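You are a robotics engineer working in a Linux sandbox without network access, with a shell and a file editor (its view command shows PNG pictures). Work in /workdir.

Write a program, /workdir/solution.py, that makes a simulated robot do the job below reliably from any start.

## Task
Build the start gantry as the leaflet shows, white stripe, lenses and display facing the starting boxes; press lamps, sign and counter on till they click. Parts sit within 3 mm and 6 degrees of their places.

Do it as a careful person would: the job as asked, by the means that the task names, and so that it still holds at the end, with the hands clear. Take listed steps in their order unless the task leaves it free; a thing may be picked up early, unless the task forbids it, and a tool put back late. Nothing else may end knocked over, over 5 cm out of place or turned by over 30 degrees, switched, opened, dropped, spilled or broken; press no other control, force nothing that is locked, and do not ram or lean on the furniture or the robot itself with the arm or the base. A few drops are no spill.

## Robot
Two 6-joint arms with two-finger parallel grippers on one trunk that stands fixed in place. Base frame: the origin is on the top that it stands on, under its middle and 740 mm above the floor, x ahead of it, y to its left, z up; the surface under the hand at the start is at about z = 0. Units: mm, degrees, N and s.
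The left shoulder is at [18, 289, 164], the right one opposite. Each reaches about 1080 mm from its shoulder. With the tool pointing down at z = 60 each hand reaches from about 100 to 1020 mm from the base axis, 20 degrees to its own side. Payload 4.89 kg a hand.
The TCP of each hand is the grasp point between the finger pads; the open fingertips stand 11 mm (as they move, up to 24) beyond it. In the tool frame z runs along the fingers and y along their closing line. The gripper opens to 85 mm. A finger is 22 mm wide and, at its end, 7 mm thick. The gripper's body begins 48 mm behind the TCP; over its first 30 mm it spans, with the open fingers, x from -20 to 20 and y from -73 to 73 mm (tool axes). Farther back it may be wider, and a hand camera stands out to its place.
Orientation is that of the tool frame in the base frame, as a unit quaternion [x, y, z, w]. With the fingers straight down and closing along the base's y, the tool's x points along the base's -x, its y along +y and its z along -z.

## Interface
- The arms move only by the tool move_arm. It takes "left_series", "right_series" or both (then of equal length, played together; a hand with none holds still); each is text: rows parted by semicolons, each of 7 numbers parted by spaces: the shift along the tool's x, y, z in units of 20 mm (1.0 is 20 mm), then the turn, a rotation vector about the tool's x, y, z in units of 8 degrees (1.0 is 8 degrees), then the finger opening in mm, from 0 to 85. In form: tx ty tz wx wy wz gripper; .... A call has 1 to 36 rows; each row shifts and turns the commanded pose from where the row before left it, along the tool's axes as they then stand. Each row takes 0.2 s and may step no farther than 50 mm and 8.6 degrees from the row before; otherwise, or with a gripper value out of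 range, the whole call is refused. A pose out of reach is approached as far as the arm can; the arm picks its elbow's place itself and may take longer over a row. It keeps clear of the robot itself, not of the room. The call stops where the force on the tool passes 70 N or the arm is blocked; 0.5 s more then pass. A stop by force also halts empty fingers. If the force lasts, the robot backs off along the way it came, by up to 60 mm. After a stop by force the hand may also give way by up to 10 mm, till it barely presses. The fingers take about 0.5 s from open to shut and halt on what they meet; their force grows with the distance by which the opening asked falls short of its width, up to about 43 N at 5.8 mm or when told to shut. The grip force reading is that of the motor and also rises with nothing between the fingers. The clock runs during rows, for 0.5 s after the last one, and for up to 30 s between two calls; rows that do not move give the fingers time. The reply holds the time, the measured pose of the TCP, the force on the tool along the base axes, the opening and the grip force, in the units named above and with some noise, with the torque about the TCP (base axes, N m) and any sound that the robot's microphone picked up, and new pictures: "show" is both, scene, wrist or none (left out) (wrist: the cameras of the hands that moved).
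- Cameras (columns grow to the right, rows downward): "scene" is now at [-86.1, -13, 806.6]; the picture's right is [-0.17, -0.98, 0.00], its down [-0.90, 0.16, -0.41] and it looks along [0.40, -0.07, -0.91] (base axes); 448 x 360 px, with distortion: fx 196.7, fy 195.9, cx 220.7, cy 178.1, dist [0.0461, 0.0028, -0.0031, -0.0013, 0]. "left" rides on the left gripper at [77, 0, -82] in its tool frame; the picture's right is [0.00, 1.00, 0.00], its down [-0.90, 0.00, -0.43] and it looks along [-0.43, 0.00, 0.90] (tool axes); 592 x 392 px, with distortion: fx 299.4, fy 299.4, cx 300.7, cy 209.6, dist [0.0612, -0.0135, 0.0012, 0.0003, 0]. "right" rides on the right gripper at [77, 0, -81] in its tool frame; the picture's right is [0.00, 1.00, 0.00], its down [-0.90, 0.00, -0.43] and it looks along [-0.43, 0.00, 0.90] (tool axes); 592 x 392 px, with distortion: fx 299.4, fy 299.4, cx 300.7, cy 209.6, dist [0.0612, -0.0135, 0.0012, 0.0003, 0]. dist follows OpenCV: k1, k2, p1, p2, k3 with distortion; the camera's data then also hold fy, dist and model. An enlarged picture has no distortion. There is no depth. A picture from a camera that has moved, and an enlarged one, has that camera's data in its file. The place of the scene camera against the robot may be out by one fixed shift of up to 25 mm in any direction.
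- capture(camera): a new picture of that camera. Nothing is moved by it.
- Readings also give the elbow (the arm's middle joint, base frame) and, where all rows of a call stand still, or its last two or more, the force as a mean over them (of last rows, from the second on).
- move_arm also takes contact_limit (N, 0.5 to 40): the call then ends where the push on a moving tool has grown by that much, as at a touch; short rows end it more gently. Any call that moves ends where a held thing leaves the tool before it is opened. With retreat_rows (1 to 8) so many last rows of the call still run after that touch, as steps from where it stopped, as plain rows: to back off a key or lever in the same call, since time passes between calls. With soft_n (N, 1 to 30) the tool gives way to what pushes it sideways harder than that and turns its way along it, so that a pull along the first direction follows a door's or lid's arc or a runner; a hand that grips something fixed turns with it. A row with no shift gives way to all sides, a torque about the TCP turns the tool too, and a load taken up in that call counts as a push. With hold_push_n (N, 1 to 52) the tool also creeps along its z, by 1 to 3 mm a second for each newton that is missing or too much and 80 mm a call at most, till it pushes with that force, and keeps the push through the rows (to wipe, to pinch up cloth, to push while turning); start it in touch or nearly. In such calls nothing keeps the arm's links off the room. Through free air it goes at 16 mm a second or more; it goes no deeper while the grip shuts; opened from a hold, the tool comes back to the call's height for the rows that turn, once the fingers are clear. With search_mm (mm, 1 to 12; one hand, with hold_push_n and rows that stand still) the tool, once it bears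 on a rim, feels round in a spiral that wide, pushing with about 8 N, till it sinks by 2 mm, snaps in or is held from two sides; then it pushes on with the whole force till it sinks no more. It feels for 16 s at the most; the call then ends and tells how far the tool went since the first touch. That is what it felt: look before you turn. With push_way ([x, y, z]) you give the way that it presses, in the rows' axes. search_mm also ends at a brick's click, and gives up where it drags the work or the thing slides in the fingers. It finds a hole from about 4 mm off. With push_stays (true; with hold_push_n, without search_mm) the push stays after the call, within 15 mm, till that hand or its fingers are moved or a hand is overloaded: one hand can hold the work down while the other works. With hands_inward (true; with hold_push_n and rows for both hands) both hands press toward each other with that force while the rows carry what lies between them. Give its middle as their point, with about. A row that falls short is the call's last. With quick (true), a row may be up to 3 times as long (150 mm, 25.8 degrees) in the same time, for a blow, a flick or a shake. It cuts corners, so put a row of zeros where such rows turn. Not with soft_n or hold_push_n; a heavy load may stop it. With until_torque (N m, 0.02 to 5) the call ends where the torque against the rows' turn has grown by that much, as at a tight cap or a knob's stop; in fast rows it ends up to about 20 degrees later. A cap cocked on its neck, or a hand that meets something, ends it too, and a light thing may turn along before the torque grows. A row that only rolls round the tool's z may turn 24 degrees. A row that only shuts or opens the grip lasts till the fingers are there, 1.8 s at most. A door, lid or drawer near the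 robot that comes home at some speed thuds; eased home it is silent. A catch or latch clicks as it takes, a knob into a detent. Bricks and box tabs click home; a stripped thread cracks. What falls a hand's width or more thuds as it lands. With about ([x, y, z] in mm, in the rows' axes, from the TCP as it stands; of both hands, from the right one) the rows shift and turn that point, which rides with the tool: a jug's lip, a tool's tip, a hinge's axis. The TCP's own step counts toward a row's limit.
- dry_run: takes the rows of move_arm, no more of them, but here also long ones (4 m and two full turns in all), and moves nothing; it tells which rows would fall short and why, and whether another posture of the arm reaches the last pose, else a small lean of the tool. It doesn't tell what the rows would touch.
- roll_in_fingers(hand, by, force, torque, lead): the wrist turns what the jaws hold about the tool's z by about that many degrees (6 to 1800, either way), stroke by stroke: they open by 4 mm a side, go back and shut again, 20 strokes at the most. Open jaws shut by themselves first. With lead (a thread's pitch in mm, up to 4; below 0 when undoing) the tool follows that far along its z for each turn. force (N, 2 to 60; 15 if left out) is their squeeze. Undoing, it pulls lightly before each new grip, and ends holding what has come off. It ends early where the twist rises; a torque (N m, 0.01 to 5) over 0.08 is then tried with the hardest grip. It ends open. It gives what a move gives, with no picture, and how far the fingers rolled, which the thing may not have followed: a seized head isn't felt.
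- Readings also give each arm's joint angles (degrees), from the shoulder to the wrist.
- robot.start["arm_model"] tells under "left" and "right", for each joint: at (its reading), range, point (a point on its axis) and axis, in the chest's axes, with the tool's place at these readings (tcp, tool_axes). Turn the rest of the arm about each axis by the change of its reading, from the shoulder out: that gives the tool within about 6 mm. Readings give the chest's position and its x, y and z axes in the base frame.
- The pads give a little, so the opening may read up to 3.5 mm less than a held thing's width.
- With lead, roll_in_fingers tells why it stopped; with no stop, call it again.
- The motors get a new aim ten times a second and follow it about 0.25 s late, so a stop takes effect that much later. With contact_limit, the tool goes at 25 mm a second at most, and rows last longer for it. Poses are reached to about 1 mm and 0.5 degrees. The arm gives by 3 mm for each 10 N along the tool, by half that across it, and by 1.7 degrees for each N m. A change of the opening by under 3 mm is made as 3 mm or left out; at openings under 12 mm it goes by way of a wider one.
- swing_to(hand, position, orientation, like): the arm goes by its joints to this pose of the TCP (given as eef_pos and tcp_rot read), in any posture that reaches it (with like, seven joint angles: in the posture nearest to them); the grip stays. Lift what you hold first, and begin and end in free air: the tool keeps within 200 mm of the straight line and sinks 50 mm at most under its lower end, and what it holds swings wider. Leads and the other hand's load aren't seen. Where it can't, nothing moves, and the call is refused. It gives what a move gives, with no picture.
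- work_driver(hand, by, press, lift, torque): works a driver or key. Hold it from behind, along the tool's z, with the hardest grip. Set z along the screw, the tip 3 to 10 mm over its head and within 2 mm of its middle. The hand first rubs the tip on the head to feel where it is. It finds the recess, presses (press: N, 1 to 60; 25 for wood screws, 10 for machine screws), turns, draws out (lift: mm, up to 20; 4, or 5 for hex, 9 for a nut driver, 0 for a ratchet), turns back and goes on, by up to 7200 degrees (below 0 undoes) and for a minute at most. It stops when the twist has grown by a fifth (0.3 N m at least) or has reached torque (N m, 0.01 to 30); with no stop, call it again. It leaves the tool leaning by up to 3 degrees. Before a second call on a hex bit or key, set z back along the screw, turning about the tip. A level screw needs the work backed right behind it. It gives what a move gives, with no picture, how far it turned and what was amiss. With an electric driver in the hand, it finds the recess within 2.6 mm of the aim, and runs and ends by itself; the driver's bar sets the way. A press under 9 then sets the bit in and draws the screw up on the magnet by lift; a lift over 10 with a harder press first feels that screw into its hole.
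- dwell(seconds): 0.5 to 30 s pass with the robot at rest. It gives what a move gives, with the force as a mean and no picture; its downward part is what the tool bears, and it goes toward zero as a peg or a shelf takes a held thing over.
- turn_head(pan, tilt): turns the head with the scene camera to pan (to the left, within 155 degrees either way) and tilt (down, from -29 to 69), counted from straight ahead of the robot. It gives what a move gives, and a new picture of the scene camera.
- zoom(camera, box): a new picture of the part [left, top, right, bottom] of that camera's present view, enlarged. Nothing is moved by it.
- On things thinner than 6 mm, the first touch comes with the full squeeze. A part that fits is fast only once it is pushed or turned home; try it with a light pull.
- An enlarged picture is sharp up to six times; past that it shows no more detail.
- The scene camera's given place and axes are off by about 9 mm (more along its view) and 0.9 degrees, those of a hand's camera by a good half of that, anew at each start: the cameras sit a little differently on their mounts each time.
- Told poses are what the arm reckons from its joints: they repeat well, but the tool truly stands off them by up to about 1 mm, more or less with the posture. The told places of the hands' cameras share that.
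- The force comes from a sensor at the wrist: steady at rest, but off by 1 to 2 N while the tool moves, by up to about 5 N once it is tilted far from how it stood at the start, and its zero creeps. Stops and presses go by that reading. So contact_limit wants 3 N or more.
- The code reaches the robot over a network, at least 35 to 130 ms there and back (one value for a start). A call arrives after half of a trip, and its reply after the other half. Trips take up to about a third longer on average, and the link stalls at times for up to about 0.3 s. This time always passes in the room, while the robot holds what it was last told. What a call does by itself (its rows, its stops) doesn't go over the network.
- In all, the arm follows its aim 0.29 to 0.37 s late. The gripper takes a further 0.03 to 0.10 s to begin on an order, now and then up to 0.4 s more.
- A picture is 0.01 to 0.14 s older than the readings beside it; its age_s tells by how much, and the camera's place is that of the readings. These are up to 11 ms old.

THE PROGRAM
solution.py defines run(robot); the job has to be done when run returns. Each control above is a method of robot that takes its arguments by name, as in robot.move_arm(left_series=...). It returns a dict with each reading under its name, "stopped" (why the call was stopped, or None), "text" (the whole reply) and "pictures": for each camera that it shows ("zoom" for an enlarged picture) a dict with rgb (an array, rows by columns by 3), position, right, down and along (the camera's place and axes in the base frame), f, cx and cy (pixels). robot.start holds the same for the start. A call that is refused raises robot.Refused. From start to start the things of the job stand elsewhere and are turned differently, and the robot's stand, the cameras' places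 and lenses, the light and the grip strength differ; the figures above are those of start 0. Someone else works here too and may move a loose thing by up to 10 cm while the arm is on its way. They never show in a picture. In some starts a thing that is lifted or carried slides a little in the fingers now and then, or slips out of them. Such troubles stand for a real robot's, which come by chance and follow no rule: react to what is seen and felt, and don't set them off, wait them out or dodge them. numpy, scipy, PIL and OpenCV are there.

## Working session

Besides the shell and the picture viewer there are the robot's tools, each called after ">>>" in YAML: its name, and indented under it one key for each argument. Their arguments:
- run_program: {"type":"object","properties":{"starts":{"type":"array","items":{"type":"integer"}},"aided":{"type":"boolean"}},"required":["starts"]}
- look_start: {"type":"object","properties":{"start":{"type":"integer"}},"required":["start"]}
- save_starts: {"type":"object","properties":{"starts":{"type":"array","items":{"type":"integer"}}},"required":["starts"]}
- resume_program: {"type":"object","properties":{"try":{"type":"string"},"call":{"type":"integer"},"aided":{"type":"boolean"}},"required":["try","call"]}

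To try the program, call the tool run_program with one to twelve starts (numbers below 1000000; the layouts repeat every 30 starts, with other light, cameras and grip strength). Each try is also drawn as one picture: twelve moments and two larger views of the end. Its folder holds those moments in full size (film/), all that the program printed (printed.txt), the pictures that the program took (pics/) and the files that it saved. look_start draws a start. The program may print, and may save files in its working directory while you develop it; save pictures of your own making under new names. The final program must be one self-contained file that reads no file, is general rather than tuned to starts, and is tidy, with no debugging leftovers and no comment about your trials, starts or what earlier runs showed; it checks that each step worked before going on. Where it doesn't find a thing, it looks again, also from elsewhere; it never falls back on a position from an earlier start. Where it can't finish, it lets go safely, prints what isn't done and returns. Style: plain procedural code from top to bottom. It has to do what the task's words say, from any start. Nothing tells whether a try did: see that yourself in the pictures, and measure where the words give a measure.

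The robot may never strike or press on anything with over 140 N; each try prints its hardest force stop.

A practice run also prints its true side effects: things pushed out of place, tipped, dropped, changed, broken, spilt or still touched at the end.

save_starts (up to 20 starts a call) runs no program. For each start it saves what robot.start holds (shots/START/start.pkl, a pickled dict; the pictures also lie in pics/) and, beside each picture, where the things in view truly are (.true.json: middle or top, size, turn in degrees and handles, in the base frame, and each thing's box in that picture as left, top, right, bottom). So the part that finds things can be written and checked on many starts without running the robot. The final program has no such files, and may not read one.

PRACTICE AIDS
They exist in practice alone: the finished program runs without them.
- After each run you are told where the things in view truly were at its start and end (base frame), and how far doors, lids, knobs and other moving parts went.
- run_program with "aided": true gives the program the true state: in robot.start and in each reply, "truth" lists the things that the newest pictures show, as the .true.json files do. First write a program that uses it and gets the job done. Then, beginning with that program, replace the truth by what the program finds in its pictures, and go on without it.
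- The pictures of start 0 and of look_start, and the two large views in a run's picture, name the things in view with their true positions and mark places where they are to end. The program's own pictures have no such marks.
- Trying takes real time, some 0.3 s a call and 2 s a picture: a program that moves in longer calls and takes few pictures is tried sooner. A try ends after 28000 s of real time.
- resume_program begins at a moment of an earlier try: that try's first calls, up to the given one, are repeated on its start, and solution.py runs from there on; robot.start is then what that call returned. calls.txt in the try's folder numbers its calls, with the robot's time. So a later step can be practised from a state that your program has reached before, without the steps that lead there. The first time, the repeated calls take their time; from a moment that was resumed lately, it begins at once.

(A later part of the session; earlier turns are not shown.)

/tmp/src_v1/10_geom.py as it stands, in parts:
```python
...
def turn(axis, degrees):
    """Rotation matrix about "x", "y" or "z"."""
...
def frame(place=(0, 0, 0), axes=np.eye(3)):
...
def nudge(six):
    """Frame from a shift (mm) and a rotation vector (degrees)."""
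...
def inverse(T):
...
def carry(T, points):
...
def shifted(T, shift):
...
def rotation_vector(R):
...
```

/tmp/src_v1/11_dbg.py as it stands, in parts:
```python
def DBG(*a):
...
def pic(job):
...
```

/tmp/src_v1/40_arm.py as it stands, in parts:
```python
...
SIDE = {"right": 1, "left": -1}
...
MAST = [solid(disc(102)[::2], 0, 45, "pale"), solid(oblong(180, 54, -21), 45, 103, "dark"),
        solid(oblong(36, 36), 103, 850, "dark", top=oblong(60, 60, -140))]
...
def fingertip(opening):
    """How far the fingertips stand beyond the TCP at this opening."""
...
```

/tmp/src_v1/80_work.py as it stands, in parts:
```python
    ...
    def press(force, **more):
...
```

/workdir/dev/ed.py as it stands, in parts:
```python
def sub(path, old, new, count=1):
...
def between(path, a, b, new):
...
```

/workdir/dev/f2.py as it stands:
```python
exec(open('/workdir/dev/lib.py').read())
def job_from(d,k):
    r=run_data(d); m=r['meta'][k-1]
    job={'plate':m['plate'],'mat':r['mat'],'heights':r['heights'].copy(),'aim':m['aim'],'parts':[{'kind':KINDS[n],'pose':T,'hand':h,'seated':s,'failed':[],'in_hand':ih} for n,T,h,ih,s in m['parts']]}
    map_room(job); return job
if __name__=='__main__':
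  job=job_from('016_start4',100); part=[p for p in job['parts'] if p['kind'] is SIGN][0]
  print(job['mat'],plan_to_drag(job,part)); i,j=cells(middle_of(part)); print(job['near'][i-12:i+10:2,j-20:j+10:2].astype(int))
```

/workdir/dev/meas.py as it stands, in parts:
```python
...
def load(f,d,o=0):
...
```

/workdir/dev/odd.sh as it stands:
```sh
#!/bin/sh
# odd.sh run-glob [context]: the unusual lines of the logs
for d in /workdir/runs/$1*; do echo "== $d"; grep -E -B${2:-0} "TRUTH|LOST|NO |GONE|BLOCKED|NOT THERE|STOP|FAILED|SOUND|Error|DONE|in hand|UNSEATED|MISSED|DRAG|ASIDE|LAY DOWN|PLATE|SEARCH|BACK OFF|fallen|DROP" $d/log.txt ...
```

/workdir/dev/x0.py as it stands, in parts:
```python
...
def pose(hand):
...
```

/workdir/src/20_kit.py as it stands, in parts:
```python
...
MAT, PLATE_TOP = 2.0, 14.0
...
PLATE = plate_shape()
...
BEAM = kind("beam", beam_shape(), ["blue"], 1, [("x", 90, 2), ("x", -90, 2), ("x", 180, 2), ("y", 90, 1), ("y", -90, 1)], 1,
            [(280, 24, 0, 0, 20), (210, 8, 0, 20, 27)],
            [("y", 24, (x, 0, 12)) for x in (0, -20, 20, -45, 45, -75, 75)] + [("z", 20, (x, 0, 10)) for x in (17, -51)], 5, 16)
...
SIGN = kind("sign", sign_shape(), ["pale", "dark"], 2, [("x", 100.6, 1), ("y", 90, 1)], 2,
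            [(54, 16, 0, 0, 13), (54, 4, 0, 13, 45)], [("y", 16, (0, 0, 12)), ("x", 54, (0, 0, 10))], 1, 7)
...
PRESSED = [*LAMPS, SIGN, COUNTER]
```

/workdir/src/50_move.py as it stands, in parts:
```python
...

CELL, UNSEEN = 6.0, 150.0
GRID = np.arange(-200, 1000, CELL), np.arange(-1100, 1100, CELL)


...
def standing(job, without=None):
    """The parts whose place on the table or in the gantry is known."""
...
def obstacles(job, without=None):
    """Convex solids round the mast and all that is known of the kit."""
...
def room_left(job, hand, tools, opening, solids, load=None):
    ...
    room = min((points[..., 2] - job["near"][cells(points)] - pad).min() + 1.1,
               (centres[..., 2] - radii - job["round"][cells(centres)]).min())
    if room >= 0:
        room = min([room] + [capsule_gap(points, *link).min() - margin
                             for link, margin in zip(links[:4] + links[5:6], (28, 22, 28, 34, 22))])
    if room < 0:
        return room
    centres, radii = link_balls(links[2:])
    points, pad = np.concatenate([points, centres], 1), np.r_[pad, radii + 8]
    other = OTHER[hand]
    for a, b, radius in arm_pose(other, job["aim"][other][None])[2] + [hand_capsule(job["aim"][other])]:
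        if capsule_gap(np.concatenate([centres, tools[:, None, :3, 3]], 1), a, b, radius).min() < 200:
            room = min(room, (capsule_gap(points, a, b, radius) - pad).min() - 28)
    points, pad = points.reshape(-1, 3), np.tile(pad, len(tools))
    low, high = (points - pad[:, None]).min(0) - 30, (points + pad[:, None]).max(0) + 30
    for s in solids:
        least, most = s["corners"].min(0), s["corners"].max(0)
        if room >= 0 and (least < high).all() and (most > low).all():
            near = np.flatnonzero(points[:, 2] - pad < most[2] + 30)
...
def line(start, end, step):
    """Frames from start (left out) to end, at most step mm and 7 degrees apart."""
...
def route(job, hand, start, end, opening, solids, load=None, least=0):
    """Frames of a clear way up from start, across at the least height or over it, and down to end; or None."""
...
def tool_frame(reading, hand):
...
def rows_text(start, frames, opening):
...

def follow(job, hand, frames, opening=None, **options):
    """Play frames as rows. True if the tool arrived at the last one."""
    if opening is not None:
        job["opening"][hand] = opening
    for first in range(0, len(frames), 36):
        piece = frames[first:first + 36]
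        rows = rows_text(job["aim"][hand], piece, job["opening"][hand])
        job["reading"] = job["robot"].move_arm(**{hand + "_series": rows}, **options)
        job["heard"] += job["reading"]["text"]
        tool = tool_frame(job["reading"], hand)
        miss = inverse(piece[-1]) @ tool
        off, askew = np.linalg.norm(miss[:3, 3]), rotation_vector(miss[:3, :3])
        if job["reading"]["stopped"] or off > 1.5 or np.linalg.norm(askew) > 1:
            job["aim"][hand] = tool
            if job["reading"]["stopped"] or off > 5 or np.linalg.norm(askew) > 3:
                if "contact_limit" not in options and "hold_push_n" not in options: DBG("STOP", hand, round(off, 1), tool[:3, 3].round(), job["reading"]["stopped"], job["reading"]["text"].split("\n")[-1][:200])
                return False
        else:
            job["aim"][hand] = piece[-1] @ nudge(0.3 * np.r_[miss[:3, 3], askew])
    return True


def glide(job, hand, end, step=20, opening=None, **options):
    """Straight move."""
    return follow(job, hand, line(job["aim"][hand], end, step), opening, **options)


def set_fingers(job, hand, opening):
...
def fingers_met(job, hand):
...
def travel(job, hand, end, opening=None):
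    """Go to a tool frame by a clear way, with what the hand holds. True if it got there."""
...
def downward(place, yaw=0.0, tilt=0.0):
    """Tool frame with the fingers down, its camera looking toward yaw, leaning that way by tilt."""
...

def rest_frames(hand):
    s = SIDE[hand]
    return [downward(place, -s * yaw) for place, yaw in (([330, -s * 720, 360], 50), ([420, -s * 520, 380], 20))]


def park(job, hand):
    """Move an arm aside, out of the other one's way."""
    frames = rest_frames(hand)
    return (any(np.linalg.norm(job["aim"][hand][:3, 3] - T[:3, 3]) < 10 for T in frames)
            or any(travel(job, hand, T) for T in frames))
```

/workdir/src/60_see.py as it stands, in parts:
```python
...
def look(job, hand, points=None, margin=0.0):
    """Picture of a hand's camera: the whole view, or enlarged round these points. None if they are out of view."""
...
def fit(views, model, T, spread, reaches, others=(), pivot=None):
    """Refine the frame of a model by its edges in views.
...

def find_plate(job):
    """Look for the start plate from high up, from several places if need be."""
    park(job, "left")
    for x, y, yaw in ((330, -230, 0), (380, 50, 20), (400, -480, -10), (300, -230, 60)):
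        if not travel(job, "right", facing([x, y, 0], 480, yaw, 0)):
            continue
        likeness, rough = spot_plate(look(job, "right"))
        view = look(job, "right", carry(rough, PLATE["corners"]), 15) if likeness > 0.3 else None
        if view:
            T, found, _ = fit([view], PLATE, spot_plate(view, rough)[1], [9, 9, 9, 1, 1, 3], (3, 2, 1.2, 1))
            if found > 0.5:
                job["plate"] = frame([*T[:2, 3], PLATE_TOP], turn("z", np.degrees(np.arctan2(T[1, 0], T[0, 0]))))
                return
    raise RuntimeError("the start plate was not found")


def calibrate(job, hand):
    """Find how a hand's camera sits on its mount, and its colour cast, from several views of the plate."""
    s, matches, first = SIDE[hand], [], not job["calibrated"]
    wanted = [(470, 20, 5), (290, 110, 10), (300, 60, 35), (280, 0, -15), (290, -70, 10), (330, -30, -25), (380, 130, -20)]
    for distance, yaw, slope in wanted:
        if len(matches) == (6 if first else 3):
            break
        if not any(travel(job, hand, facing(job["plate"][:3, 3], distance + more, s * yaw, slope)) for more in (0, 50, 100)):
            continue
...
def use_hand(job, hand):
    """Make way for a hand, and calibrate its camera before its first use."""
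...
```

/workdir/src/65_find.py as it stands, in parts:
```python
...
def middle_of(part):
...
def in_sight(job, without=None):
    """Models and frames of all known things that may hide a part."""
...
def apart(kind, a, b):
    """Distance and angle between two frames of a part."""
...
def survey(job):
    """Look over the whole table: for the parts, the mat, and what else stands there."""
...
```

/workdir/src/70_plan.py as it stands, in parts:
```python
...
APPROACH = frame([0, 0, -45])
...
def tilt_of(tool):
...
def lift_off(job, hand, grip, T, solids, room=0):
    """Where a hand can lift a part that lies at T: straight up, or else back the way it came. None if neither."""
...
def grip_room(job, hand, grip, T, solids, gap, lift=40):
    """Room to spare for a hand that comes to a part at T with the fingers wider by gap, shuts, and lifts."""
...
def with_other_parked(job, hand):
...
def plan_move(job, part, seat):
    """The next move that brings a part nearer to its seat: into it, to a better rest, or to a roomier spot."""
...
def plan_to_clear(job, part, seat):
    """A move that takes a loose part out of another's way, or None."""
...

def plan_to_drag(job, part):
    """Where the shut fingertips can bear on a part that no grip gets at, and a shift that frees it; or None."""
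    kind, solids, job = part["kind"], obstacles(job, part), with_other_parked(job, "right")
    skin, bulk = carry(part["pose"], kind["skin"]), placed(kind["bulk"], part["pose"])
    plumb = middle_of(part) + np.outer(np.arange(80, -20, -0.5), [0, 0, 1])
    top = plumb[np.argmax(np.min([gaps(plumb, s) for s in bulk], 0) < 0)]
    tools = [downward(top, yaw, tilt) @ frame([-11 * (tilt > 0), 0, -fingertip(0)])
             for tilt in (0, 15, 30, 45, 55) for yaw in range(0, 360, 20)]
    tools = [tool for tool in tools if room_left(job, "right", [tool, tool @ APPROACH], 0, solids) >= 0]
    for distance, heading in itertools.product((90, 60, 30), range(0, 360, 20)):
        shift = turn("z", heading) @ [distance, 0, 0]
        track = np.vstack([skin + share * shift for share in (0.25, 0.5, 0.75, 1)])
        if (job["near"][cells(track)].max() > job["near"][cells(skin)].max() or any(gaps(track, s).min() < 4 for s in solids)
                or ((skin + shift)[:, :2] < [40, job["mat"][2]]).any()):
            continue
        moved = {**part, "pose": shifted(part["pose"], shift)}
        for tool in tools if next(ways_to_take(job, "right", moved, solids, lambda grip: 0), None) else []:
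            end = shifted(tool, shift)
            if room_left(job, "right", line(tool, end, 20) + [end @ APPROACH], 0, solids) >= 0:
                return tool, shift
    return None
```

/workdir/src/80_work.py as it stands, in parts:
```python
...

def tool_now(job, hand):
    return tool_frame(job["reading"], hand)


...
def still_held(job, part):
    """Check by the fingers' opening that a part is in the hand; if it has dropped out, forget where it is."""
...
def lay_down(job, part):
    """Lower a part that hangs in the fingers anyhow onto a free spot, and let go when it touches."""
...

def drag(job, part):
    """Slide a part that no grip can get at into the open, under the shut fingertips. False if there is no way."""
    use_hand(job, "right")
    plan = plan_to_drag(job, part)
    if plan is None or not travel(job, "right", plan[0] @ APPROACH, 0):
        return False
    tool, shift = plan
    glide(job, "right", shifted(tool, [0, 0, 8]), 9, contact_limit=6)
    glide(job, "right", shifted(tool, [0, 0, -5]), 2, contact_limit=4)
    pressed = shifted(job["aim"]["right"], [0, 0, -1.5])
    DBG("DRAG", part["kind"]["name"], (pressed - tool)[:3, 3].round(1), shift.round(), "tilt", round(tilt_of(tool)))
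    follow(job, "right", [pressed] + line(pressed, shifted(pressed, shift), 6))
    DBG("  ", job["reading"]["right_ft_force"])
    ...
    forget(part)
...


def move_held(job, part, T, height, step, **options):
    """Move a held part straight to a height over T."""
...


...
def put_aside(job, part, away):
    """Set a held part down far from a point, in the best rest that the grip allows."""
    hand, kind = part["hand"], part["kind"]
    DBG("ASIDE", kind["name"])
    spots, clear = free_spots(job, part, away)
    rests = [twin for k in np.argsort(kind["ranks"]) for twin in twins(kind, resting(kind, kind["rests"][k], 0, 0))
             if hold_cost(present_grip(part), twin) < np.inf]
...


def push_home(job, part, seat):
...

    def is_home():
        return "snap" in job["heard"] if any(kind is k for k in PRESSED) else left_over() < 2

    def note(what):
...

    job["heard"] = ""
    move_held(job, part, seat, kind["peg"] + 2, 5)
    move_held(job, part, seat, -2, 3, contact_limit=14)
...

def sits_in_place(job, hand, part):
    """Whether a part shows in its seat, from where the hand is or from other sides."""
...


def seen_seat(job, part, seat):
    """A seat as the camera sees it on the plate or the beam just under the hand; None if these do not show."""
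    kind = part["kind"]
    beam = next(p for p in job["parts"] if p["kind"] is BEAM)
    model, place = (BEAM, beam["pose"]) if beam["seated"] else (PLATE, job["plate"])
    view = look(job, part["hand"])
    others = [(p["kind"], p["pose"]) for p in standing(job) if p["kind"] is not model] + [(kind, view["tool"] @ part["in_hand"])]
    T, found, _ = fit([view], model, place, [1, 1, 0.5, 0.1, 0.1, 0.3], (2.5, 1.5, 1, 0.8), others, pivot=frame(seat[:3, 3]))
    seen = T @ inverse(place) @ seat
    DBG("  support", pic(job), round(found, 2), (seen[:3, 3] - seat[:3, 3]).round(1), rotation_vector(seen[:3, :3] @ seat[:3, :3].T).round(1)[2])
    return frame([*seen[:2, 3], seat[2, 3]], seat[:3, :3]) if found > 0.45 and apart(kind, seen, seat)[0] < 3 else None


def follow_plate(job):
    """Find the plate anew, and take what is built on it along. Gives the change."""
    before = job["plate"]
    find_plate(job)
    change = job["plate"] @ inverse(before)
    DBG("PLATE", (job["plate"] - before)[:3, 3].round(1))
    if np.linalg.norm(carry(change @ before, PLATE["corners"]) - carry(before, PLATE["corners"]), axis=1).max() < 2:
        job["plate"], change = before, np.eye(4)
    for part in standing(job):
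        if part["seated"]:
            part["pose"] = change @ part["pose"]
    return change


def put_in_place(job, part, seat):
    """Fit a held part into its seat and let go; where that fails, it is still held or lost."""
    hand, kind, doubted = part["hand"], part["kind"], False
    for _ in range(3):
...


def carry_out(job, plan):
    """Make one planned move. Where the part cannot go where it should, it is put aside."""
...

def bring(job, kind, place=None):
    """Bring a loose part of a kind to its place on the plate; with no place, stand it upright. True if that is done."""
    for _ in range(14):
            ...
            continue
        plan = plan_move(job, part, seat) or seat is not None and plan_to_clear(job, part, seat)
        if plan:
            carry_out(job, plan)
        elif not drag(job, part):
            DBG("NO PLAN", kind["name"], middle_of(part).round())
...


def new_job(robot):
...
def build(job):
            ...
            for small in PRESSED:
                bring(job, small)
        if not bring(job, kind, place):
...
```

```bash
cd /workdir; python3 - <<'E'
exec(open('/workdir/dev/ed.py').read())
M='50_move.py'
sub(M,'''CELL, UNSEEN = 6.0, 150.0
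''','''CELL, UNSEEN = 6.0, 150.0
LEFT_BOUND = 555.0  # the table stands in a corner, with a wall close to the left shoulder
''')
sub(M,'''    points, pad = np.concatenate([points, centres], 1), np.r_[pad, radii + 8]
''','''    points, pad = np.concatenate([points, centres], 1), np.r_[pad, radii + 8]
    room = min(room, LEFT_BOUND - (points[..., 1] + pad).max())
''')
between(M,'def follow','def glide','''def follow(job, hand, frames, opening=None, **options):
    """Play frames as rows, and keep track of the commanded pose. True if all of them were played out."""
    if opening is not None:
        job["opening"][hand] = opening
    for first in range(0, len(frames), 36):
        piece = frames[first:first + 36]
        rows = rows_text(job["aim"][hand], piece, job["opening"][hand])
        reading = job["reading"] = job["robot"].move_arm(**{hand + "_series": rows}, **options)
        job["heard"] += reading["text"]
        tool = tool_frame(reading, hand)
        miss = inverse(piece[-1]) @ tool
        off, askew = np.linalg.norm(miss[:3, 3]), rotation_vector(miss[:3, :3])
        if reading["stopped"] or "out of reach" in reading["text"] and (off > 1.5 or np.linalg.norm(askew) > 1):
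            job["aim"][hand] = tool
            if "contact_limit" not in options and "hold_push_n" not in options: DBG("STOP", hand, round(off, 1), tool[:3, 3].round(), reading["stopped"], [t[:150] for t in reading["text"].split("\\n") if "out of reach" in t])
            return False
        if np.linalg.norm(reading[hand + "_ft_force"]) > 3 + 1.5 * off > 4.5 or off > 1.5 and np.linalg.norm(reading[hand + "_ft_force"]) > 1.5 * off:
            job["aim"][hand] = piece[-1]
        else:
            if off > 2.5: DBG("RESYNC", round(off, 1), reading[hand + "_ft_force"])
            job["aim"][hand] = tool if off > 1.5 else piece[-1] @ nudge(0.3 * np.r_[miss[:3, 3], askew])
    return True


''')
sub(M,'''        if np.linalg.norm(reading[hand + "_ft_force"]) > 3 + 1.5 * off > 4.5 or off > 1.5 and np.linalg.norm(reading[hand + "_ft_force"]) > 1.5 * off:
            job["aim"][hand] = piece[-1]
''','''        if np.linalg.norm(reading[hand + "_ft_force"]) > 1.5 * off > 1.5:
            job["aim"][hand] = piece[-1]
''')
between(M,'def rest_frames','def park','''def rest_frames(hand):
    if hand == "left":
        return [downward([390, 380, 500]), downward([440, 340, 400])]
    return [downward([330, -720, 360], -50), downward([420, -520, 380], -20)]


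''')
S='60_see.py'
sub(S,'''    """Look for the start plate from high up, from several places if need be."""''','''    """Look for the start plate from high up, from several places if need be. Gives its frame, or None."""''')
between(S,'''                job["plate"] = frame([*T[:2, 3], PLATE_TOP]''','def calibrate','''                return frame([*T[:2, 3], PLATE_TOP], turn("z", np.degrees(np.arctan2(T[1, 0], T[0, 0]))))
    return None


''')
P='70_plan.py'
between(P,'def plan_to_drag',None,'''def plan_to_pinch(job, part):
    """A rough grip, with the open fingers on either side of a small part that no proper grip gets at; or None."""
    solids, job = obstacles(job, part), with_other_parked(job, "right")
    floor = carry(part["pose"], part["kind"]["corners"])[:, 2].min()
    tools = [downward([*middle_of(part)[:2], floor + 2], yaw, tilt) @ frame([-11 * (tilt > 0), 0, -fingertip(45)])
             for tilt in (0, 15, 30, 45, 55) for yaw in range(0, 360, 10)]
    for tool in sorted(tools, key=lambda tool: -abs(tool[:3, 1] @ part["pose"][:3, 0])):
        grip = {"frame": inverse(part["pose"]) @ tool, "width": min(69, round(2 * part["kind"]["radius"]))}
        lifted = lift_off(job, "right", grip, part["pose"], solids)
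        if lifted is not None and grip_room(job, "right", grip, part["pose"], solids, 16, 0) >= 0:
            yield tool, grip["width"] + 16, lifted
''')
sub(P,'''    """A rough grip, with the open fingers on either side of a small part that no proper grip gets at; or None."""''','''    """Yield rough grips on a small part that no proper grip gets at: tool frame, opening, and where to lift it."""''')
sub(P,'def plan_to_pinch','def ways_to_pinch')
W='80_work.py'
between(W,'def drag','def move_held','''def pinch_out(job, part):
    """Fetch a small part into the open with a rough grip, which turns it between the pads. False if there is none."""
    use_hand(job, "right")
    for tool, opening, lifted in itertools.islice(ways_to_pinch(job, part), 0, 40, 4):
        if travel(job, "right", tool @ APPROACH, opening):
            glide(job, "right", tool, 6, contact_limit=6)
            width = round(set_fingers(job, "right", 0))
            DBG("PINCH", part["kind"]["name"], width, "tilt", round(tilt_of(tool)), (tool_now(job, "right") - tool)[:3, 3].round(1))
            part.update(hand="right", width=width, in_hand=inverse(tool_now(job, "right")) @ part["pose"])
            follow(job, "right", [shifted(tool, [0, 0, 6])] + line(shifted(tool, [0, 0, 6]), lifted, 10))
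            if still_held(job, part):
                lay_down(job, part)
            return True
    return False


''')
between(W,'''    job["heard"] = ""
    move_held''','def sits_in_place','''    def press(force):
        glide(job, hand, shifted(job["aim"][hand], [0, 0, (tool_now(job, hand) - job["aim"][hand])[2, 3] - GIVE * force]), 1.5)
        note(f"press {force}")

    job["heard"] = ""
    move_held(job, part, seat, kind["peg"] + 2, 5)
    move_held(job, part, seat, -2, 3, contact_limit=14)
    note("lower")
    if left_over() > kind["peg"] - 3.2 and not fingers_met(job, hand):
        down = job["aim"][hand][:3, :3].T @ [0, 0, -1]
        if follow(job, hand, [job["aim"][hand]] * 8, hold_push_n=12, search_mm=4, push_way=down.round(4).tolist()):
            job["aim"][hand] = shifted(tool_now(job, hand), [0, 0, -GIVE * job["reading"][hand + "_ft_force"][2]])
        note("SEARCH " + job["reading"]["text"].split("\\n")[-1][:120])
    for force in (25, 40) if clicks else (14, 22):
        if not is_home() and not fingers_met(job, hand):
            press(force)
    press(0)
    return still_held(job, part) and is_home()


''')
sub(W,'''    hand, kind = part["hand"], part["kind"]

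    def left_over''','''    hand, kind = part["hand"], part["kind"]
    clicks = any(kind is other for other in PRESSED)

    def left_over''')
sub(W,'if any(kind is k for k in PRESSED) else','if clicks else')
sub(W,'''def tool_now''','''GIVE = 0.3  # mm by which the arm gives for each newton


def tool_now''')
between(W,'def seen_seat','def put_in_place','''def seen_seat(job, part, seat):
    """A seat as the camera sees it on the beam or the plate under the hand; None if these are not where they were."""
    view, kind = look(job, part["hand"]), part["kind"]
    supports = [(BEAM, p["pose"]) for p in job["parts"] if p["kind"] is BEAM and p["seated"]] + [(PLATE, job["plate"])]
    for model, place in supports:
        others = [thing for thing in in_sight(job) if thing[0] is not model] + [(kind, view["tool"] @ part["in_hand"])]
        T, found, _ = fit([view], model, place, [1, 1, 0.5, 0.1, 0.1, 0.3], (2.5, 1.5, 1), others, pivot=frame(seat[:3, 3]))
        seen = T @ inverse(place) @ seat
        DBG("  support", pic(job), round(found, 2), (seen[:3, 3] - seat[:3, 3]).round(1), rotation_vector(seen[:3, :3] @ seat[:3, :3].T).round(1)[2])
        if found > 0.5 and apart(kind, seen, seat)[0] < 3:
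            return frame([*seen[:2, 3], seat[2, 3]], seat[:3, :3])
    return None


def follow_plate(job):
    """Look for the plate anew; if it has moved, take what is built on it along. Gives the change."""
    before, now = job["plate"], find_plate(job)
    DBG("PLATE", now is not None and (now - before)[:3, 3].round(1))
    if now is None or np.abs(carry(now, PLATE["corners"]) - carry(before, PLATE["corners"])).max() < 2:
        return np.eye(4)
    job["plate"] = now
    for part in standing(job):
        if part["seated"]:
            part["pose"] = now @ inverse(before) @ part["pose"]
    return now @ inverse(before)


''')
sub(W,'''    hand, kind, doubted = part["hand"], part["kind"], False''','''    hand, kind = part["hand"], part["kind"]
    doubted = any(p["kind"] is BEAM and p["seated"] for p in job["parts"])''')
sub(W,'''    find_plate(job)
    use_hand(job, "right")
    survey(job)''','''    job["plate"] = find_plate(job)
    if job["plate"] is None:
        raise RuntimeError("the start plate was not found")
    use_hand(job, "right")
    survey(job)''')
sub(W,'''def bring(job, kind, place=None):
    """Bring a loose part of a kind to its place on the plate; with no place, stand it upright. True if that is done."""''','''def bring(job, kind, place=None, insist=True):
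    """Bring a loose part of a kind to its place on the plate; with no place, stand it upright. True if that is done.

    With insist, room is made where no grip gets at the part.
    """''')
sub(W,'''        plan = plan_move(job, part, seat) or seat is not None and plan_to_clear(job, part, seat)
        if plan:
            carry_out(job, plan)
        elif not drag(job, part):''','''        plan = plan_move(job, part, seat) or insist and plan_to_clear(job, part, seat)
        if plan:
            carry_out(job, plan)
        elif not (insist and kind["radius"] < 40 and pinch_out(job, part)):''')
sub(W,'bring(job, small)','bring(job, small, insist=kind is BEAM)')
E
python3 - <<'E'
exec(open('/workdir/dev/f2.py').read().split("if __name__")[0])
job=job_from('016_start4',100); part=[p for p in job['parts'] if p['kind'] is SIGN][0]
W=list(ways_to_pinch(job,part)); print(len(W),[(round(tilt_of(t)),round(np.degrees(np.arccos(abs(t[:3,1]@part['pose'][:3,0]))))) for t,o,l in W])
for n in range(20):
    st=pickle.load(open(f'/workdir/shots/{n}/start.pkl','rb'))
    class R: start=st
    job=new_job(R)
    for h in SIDE: job['aim'][h]=shifted(job["aim"][h], [0, 0, max(0, 370 - job["aim"][h][2, 3])])
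    print([None if (r:=route(job,'left',job['aim']['left'],T,85,MAST)) is None else len(r) for T in rest_frames('left')],end=' ')
E
python3 dev/plan_test.py 0 1 2 3 5 6 10 12 14 16 18; dev/build.sh dev/t_all.py; sed -i 's/DRAG/PINCH|RESYNC/' dev/odd.sh
```

```text
3 [(45, 11), (45, 21), (45, 31)]
[14, 11] [18, 16] [20, 16] [18, 14] [20, 16] [18, 16] [18, 16] [18, 14] [16, 14] [20, 16] [18, 16] [16, 14] [20, 18] [20, 16] [14, 10] [16, 14] [18, 16] [16, 12] [14, 10] [18, 14] {'barrier': 1076, 'tyre': 336, 'tower': 742, 'beam': 1310, 'red': 3696, 'yellow': 3696, 'green': 3696, 'sign': 2000, 'counter': 3696}
0 12s red :f45/45  yell:f30/60  gree:f30/60  sign:MOVE11/11 f56/45  lap :MOVE15/15 f45/45  beam:S15/15 
1 20s tyre:S15/15  red :MOVE f45/45  yell:f30/60  gree:f30/60  sign:NONE[ 240. -415.    6.] lap :f30/60  sign:MOVE34/34 f56/45  beam:S15/15 
2 4s tyre:S15/15  red :f45/45  yell:f45/45  gree:MOVE f45/45  sign:MOVE34/34 f56/45  lap :MOVE30/30 f45/45 
3 4s barr:S30/30  tyre:S15/15  red :f30/60  yell:f45/45  gree:f30/60  sign:MOVE f56/45  lap :f30/60  beam:S15/15 
5 7s barr:S15/15  tyre:S15/15  red :f45/45  yell:MOVE30/30 f45/45  gree:MOVE f45/45  sign:MOVE26/26 f56/45  lap :f45/45  beam:S15/15 
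6 19s barr:S15/15  tyre:S30/30  red :MOVE f45/45  yell:MOVE f45/45  gree:f30/60  sign:MOVE11/11 f41/60  lap :MOVE f45/45  beam:S30/30 
10 8s barr:S15/15  tyre:S15/15  tyre:S15/15  red :f45/45  yell:f45/45  gree:f45/45  sign:MOVE f56/45  lap :MOVE30/30 f45/45  beam:S15/15 
12 5s red :MOVE f45/45  yell:f45/45  gree:MOVE15/15 f45/45  sign:MOVE f56/45  lap :MOVE15/15 f45/45  beam:S15/15 
14 13s tyre:S15/15  red :f30/60  yell:MOVE f45/45  gree:LMOVE f45/45  sign:NONE[ 347. -331.    6.] lap :f45/45  sign:MOVE11/11 f56/45  beam:S15/15 
16 3s red :f30/60  yell:MOVE30/30 f45/45  gree:MOVE f45/45  sign:f41/60  lap :f45/45  beam:S15/15 
18 21s barr:S15/15  red :MOVE f45/45  yell:f45/45  gree:MOVE f45/45  sign:NONE[440. -19.   6.] lap :MOVE30/30 f45/45  sign:MOVE f56/45 
```

```bash
cd /workdir && ls && ls src dev && wc -l src/*.py && cat dev/build.sh dev/t_all.py dev/odd.sh
```

```text
__pycache__
dev
pics
runs
shots
solution.py
src
start0
dev:
build.sh
cal0.py
ed.py
f1.py
f2.py
f3.py
f4.py
feas.py
hand_set.py
lib.py
meas.py
mont.py
odd.sh
plan_test.py
show.py
t_all.py
t_front.py
t_meas.py
t_probe.py
t_room.py
t_survey.py
x0.py

src:
10_geom.py
11_dbg.py
20_kit.py
30_edges.py
40_arm.py
50_move.py
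60_see.py
65_find.py
70_plan.py
80_work.py
  132 src/10_geom.py
    9 src/11_dbg.py
  113 src/20_kit.py
  108 src/30_edges.py
   95 src/40_arm.py
  222 src/50_move.py
  185 src/60_see.py
  406 src/65_find.py
  228 src/70_plan.py
  385 src/80_work.py
 1883 total
#!/bin/sh
cd /workdir; cat src/[1-8]*.py ${1:-src/90_run.py} > solution.py; python3 -m py_compile solution.py

import pickle, traceback
np.set_printoptions(suppress=True, precision=2, linewidth=200)
NAMES={'striped barrier':BARRIER,'tyre stack':TYRE,'lattice tower':TOWER,'blue gantry beam':BEAM,'red start lamp':LAMPS[0],'yellow start lamp':LAMPS[1],'green start lamp':LAMPS[2],'chequered sign':SIGN,'purple lap counter':COUNTER}
class Spy:
    def __init__(s,r): s.r=r; s.start=r.start; s.truth=[]; s.t=0; s.sounds=[]
    def __getattr__(s,n):
        def f(**k):
            out=getattr(s.r,n)(**k)
            if n in('zoom','capture'): s.truth=out.get('truth',[])
            s.t=out.get('time_s',s.t)
            for t in out['text'].split('\n'):
                if 'thud' in t or 'crack' in t: DBG('SOUND',s.t,t[:150])
            return out
        return f
_look=look
def look(job,hand,points=None,margin=0.0):
    v=_look(job,hand,points,margin)
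    if v is None: return v
    m={k:a for k,a in v.items() if k not in("gx","gy","hand","rgb","blind")}
    m.update(opening=round(job["reading"][hand+"_grip_width"]),aim=dict(job["aim"]),truth=job["robot"].truth,plate=job["plate"],t=job["robot"].t,
        parts=[(p["kind"]["name"],p["pose"],p["hand"],p.get("in_hand"),p["seated"]) for p in job["parts"]])
    job["meta"].append(m)
    for t in job["robot"].truth:
        k=NAMES.get(t["name"])
        if k is None: continue
        ps=[p for p in job["parts"] if p["kind"] is k]
        if any(p["pose"] is None and p["last"] is None for p in ps): continue
        d=min([np.linalg.norm(carry(v["tool"]@p["in_hand"] if p["hand"]==hand else p["pose"],k["middle"])-t["centre"]) for p in ps if p["pose"] is not None],default=99)
        key=(t["name"],tuple(np.round(np.array(t["centre"])/6)))
        if d>4.5 and key not in job["told"]:
            job["told"].add(key); DBG("  TRUTH",pic(job),f'{job["robot"].t:.0f}s',t["name"],t["centre"],t["yaw"],t["tilt"],"off",round(d))
    return v
def extra(job): pass
def run(robot):
    job=new_job(Spy(robot)); job["meta"]=[]; job["told"]=set()
    try:
        build(job)
        DBG("DONE",job["robot"].t)
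        extra(job)
    except Exception:
        DBG("FAILED",traceback.format_exc()[-700:])
    finally:
        pickle.dump({k:job[k] for k in ("heights","near","mat","plate","meta","error","gains")},open("room.pkl","wb"))
#!/bin/sh
# odd.sh run-glob [context]: the unusual lines of the logs
for d in /workdir/runs/$1*; do echo "== $d"; grep -E -B${2:-0} "TRUTH|LOST|NO |GONE|BLOCKED|NOT THERE|STOP|FAILED|SOUND|Error|DONE|in hand|UNSEATED|MISSED|PINCH|RESYNC|ASIDE|LAY DOWN|PLATE|SEARCH|BACK OFF|fallen|DROP" $d/log.txt | grep -v "^--" | cut -c1-190 | head -${3:-40}; done
```

>>> run_program:
  starts: [0,4,9]
  aided: true

```text
start 0: the program ran to its end; ended at 581 s after 330 calls; force stops 0; side effects: none; picture: runs/018_start0/film.png
truly, at the start (base frame, mm): striped barrier middle [587.0, 94.0, 15.0], turned -142.0 degrees; tyre stack middle [435.0, 18.0, 17.0], turned -164.0 degrees; lattice tower middle [392.0, 99.0, 70.0], turned -69.0 degrees; striped barrier middle [470.0, -168.0, 17.0], turned 19.0 degrees; tyre stack middle [457.0, -297.0, 17.0], turned 177.0 degrees; lattice tower middle [482.0, -373.0, 70.0], turned -118.0 degrees; blue gantry beam middle [156.0, -200.0, 15.0], turned -37.0 degrees; red start lamp middle [233.0, 66.0, 13.0], turned -54.0 degrees; yellow start lamp middle [239.0, -32.0, 13.0], turned -4.0 degrees; green start lamp middle [474.0, -84.0, 13.0], turned -170.0 degrees; chequered sign middle [402.0, -395.0, 8.0], turned -96.0 degrees; purple lap counter middle [475.0, -440.0, 11.0], turned -170.0 degrees; gantry leaflet middle [664.0, -184.0, 133.0], turned -91.0 degrees; teal body shell middle [359.0, 290.0, 24.0], turned -93.0 degrees; start plate middle [365.0, -175.0, 19.0], turned -90.0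 degrees; red top deck middle [445.0, 400.0, 14.0], turned -90.0 degrees
truly, at the end (base frame, mm): striped barrier middle [365.0, -273.0, 29.0], turned -90.0 degrees; tyre stack middle [329.0, -47.0, 29.0], turned -159.0 degrees; lattice tower middle [393.0, -47.0, 82.0], turned -90.0 degrees; striped barrier middle [365.0, -77.0, 29.0], turned 90.0 degrees; tyre stack middle [329.0, -303.0, 29.0], turned 108.0 degrees; lattice tower middle [393.0, -303.0, 82.0], turned -90.0 degrees; blue gantry beam middle [154.0, -200.0, 15.0], turned -36.0 degrees; red start lamp middle [220.0, 70.0, 16.0], turned 150.0 degrees; yellow start lamp middle [220.0, -110.0, 16.0], turned 1.0 degrees; green start lamp middle [460.0, 39.0, 16.0], turned -179.0 degrees; chequered sign middle [220.0, -20.0, 25.0], turned 1.0 degrees; purple lap counter middle [489.0, -80.0, 18.0], turned 60.0 degrees; start plate middle [365.0, -175.0, 19.0], turned -90.0 degrees

start 4: the program ran to its end; ended at 802 s after 483 calls; force stops 0; side effects: none; picture: runs/018_start4/film.png
truly, at the start (base frame, mm): striped barrier middle [100.0, -211.0, 15.0], turned -123.0 degrees; tyre stack middle [460.0, -213.0, 17.0], turned 167.0 degrees; lattice tower middle [442.0, 10.0, 70.0], turned -99.0 degrees; striped barrier middle [414.0, -511.0, 17.0], turned -178.0 degrees; tyre stack middle [497.0, -367.0, 17.0], turned 77.0 degrees; lattice tower middle [479.0, -573.0, 70.0], turned -68.0 degrees; blue gantry beam middle [272.0, -326.0, 16.0], turned -90.0 degrees; red start lamp middle [433.0, 107.0, 13.0], turned 46.0 degrees; yellow start lamp middle [230.0, -94.0, 13.0], turned -160.0 degrees; green start lamp middle [374.0, -21.0, 13.0], turned -4.0 degrees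; chequered sign middle [147.0, -503.0, 6.0], turned 71.0 degrees; purple lap counter middle [509.0, -276.0, 11.0], turned 130.0 degrees; gantry leaflet middle [665.0, -288.0, 133.0], turned -90.0 degrees; start plate middle [365.0, -275.0, 19.0], turned -90.0 degrees; teal body shell middle [359.0, 190.0, 24.0], turned -93.0 degrees; red top deck middle [445.0, 300.0, 14.0], turned -90.0 degrees
truly, at the end (base frame, mm): striped barrier middle [365.0, -177.0, 29.0], turned -90.0 degrees; tyre stack middle [329.0, -147.0, 29.0], turned -105.0 degrees; lattice tower middle [393.0, -147.0, 82.0], turned -90.0 degrees; striped barrier middle [365.0, -373.0, 29.0], turned -90.0 degrees; tyre stack middle [329.0, -403.0, 29.0], turned 9.0 degrees; lattice tower middle [393.0, -403.0, 82.0], turned 0.0 degrees; blue gantry beam middle [393.0, -275.0, 148.0], turned -90.0 degrees; red start lamp middle [391.0, -241.0, 168.0], turned -90.0 degrees; yellow start lamp middle [391.0, -275.0, 168.0], turned -90.0 degrees; green start lamp middle [391.0, -309.0, 168.0], turned -90.0 degrees; chequered sign middle [393.0, -190.0, 177.0], turned -90.0 degrees; purple lap counter middle [393.0, -360.0, 170.0], turned -90.0 degrees; start plate middle [365.0, -275.0, 19.0], turned -90.0 degrees; gantry leaflet middle [665.0, -288.0, 133.0], turned -90.0 degrees; kit chassis middle [355.0, 425.0, 70.0], turned -90.0 degrees

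start 9: the program ran to its end; ended at 798 s after 464 calls; force stops 0; side effects: none; picture: runs/018_start9/film.png
truly, at the start (base frame, mm): striped barrier middle [484.0, -413.0, 17.0], turned -34.0 degrees; tyre stack middle [472.0, -320.0, 17.0], turned 156.0 degrees; lattice tower middle [381.0, -181.0, 70.0], turned -60.0 degrees; striped barrier middle [613.0, -651.0, 15.0], turned 91.0 degrees; lattice tower middle [406.0, -614.0, 70.0], turned -65.0 degrees; blue gantry beam middle [177.0, -369.0, 15.0], turned -83.0 degrees; red start lamp middle [478.0, -129.0, 13.0], turned 85.0 degrees; yellow start lamp middle [146.0, -144.0, 11.0], turned -11.0 degrees; green start lamp middle [251.0, -291.0, 13.0], turned -145.0 degrees; chequered sign middle [260.0, -694.0, 8.0], turned -24.0 degrees; purple lap counter middle [251.0, -612.0, 11.0], turned 167.0 degrees; teal body shell middle [359.0, 90.0, 24.0], turned -93.0 degrees; start plate middle [365.0, -375.0, 19.0], turned -90.0 degrees; gold thumb nut middle [375.0, 172.0, 8.0], turned -90.0 degrees; red top deck middle [445.0, 200.0, 14.0], turned -90.0 degrees; deck rest middle [445.0, 200.0, 8.0], turned -90.0 degrees
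truly, at the end (base frame, mm): striped barrier middle [365.0, -277.0, 29.0], turned -90.0 degrees; tyre stack middle [329.0, -247.0, 29.0], turned -113.0 degrees; lattice tower middle [393.0, -247.0, 82.0], turned -91.0 degrees; striped barrier middle [365.0, -473.0, 29.0], turned 90.0 degrees; tyre stack middle [329.0, -503.0, 29.0], turned 63.0 degrees; lattice tower middle [393.0, -503.0, 82.0], turned 0.0 degrees; blue gantry beam middle [393.0, -375.0, 148.0], turned -90.0 degrees; red start lamp middle [391.0, -341.0, 168.0], turned -90.0 degrees; yellow start lamp middle [391.0, -375.0, 168.0], turned -90.0 degrees; green start lamp middle [391.0, -409.0, 168.0], turned -90.0 degrees; chequered sign middle [393.0, -290.0, 177.0], turned -90.0 degrees; purple lap counter middle [393.0, -460.0, 170.0], turned -90.0 degrees; start plate middle [365.0, -375.0, 19.0], turned -90.0 degrees; gantry leaflet middle [664.0, -375.0, 133.0], turned -90.0 degrees; kit chassis middle [355.0, 325.0, 70.0], turned -90.0 degrees
```

```bash
cd /workdir && dev/odd.sh 018 0 25; tail -15 runs/018_start0/log.txt | cut -c1-220
```

```text
== /workdir/runs/018_start0
  TRUTH #46 142s tyre stack [416.0, 65.0, 17.0] -151.0 0 off 52
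GONE tyre stack #46
  in hand sign #88 0.97 [1.4 3. ] 54.0
RESYNC 3.0 [-0.9, 0.0, 1.2]
STOP right 0.6 [ 136. -186.   70.] stopped in row 5 (right hand): the held thing left the tool; the commanded pose is now the measured one []
LOST beam [ 155. -200.   54.] stopped in row 5 (right hand): the held thing left the tool;
  TRUTH #126 568s blue gantry beam [154.0, -200.0, 15.0] -36.0 1 off 99
FAILED 
numpy._core._exceptions._ArrayMemoryError: Unable to allocate 128. TiB for an array with shape (23660614, 5952834) and data type uint8
== /workdir/runs/018_start4
  TRUTH #47 140s tyre stack [472.0, -156.0, 17.0] 173.0 0 off 58
GONE tyre stack #47
  in hand red lamp #74 0.95 [0.8 6.8] 23.9
NO PLAN sign [ 146. -503.    6.]
NO PLAN sign [ 146. -503.    6.]
PINCH sign 55 tilt 45 [-0.1 -0.1  0.3]
LAY DOWN sign
  TRUTH #125 522s chequered sign [472.0, -559.0, 8.0] -89.0 101 off 99
  fallen #130 3 [(3589, 0.94, 1)] [ 471.8 -560.1    7. ] [ 0.    0.98 -0.19]
DONE 802.1
== /workdir/runs/018_start9
  TRUTH #32 77s striped barrier [487.0, -509.0, 17.0] -30.0 0 off 95
GONE barrier #32
NO WAY to take yellow lamp
   SEARCH head pan, tilt: [-37.9, 61.0] [-0.5 -0.2  1.4] 8.4 
  TRUTH #168 758s purple lap counter [490.0, -470.0, 18.0] 0.0 0 off 99
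DONE 798.1
STOP right 0.6 [ 136. -186.   70.] stopped in row 5 (right hand): the held thing left the tool; the commanded pose is now the measured one []
LOST beam [ 155. -200.   54.] stopped in row 5 (right hand): the held thing left the tool;
  TRUTH #126 568s blue gantry beam [154.0, -200.0, 15.0] -36.0 1 off 99
  try #127 beam [ 156. -202.   16.] 0.71 [(365, 0.84), (358, 0.82), (264, 0.92)]
spot beam [ 156. -202.   16.] 0.71 [(365, 0.84), (358, 0.82), (264, 0.92)]
FAILED 
    tries = [best_shift(turn("z", yaw) @ rest, seed, slack) for yaw in range(0, span, 15)]
             ~~~~~~~~~~^^^^^^^^^^^^^^^^^^^^^^^^^^^^^^^^^^^^
  File "solution.py", line 981, in best_shift
    pattern, corner = colour_pattern(view, kind, resting(kind, axes, *at_height(view, pixel, height)[:2]), names)
                      ~~~~~~~~~~~~~~^^^^^^^^^^^^^^^^^^^^^^^^^^^^^^^^^^^^^^^^^^^^^^^^^^^^^^^^^^^^^^^^^^^^^^^^^^^^^
  File "solution.py", line 965, in colour_pattern
    labels = np.zeros((np.ceil(pixels.max(0)).astype(int) + 5 - corner)[::-1], np.uint8)
numpy._core._exceptions._ArrayMemoryError: Unable to allocate 128. TiB for an array with shape (23660614, 5952834) and data type uint8
```

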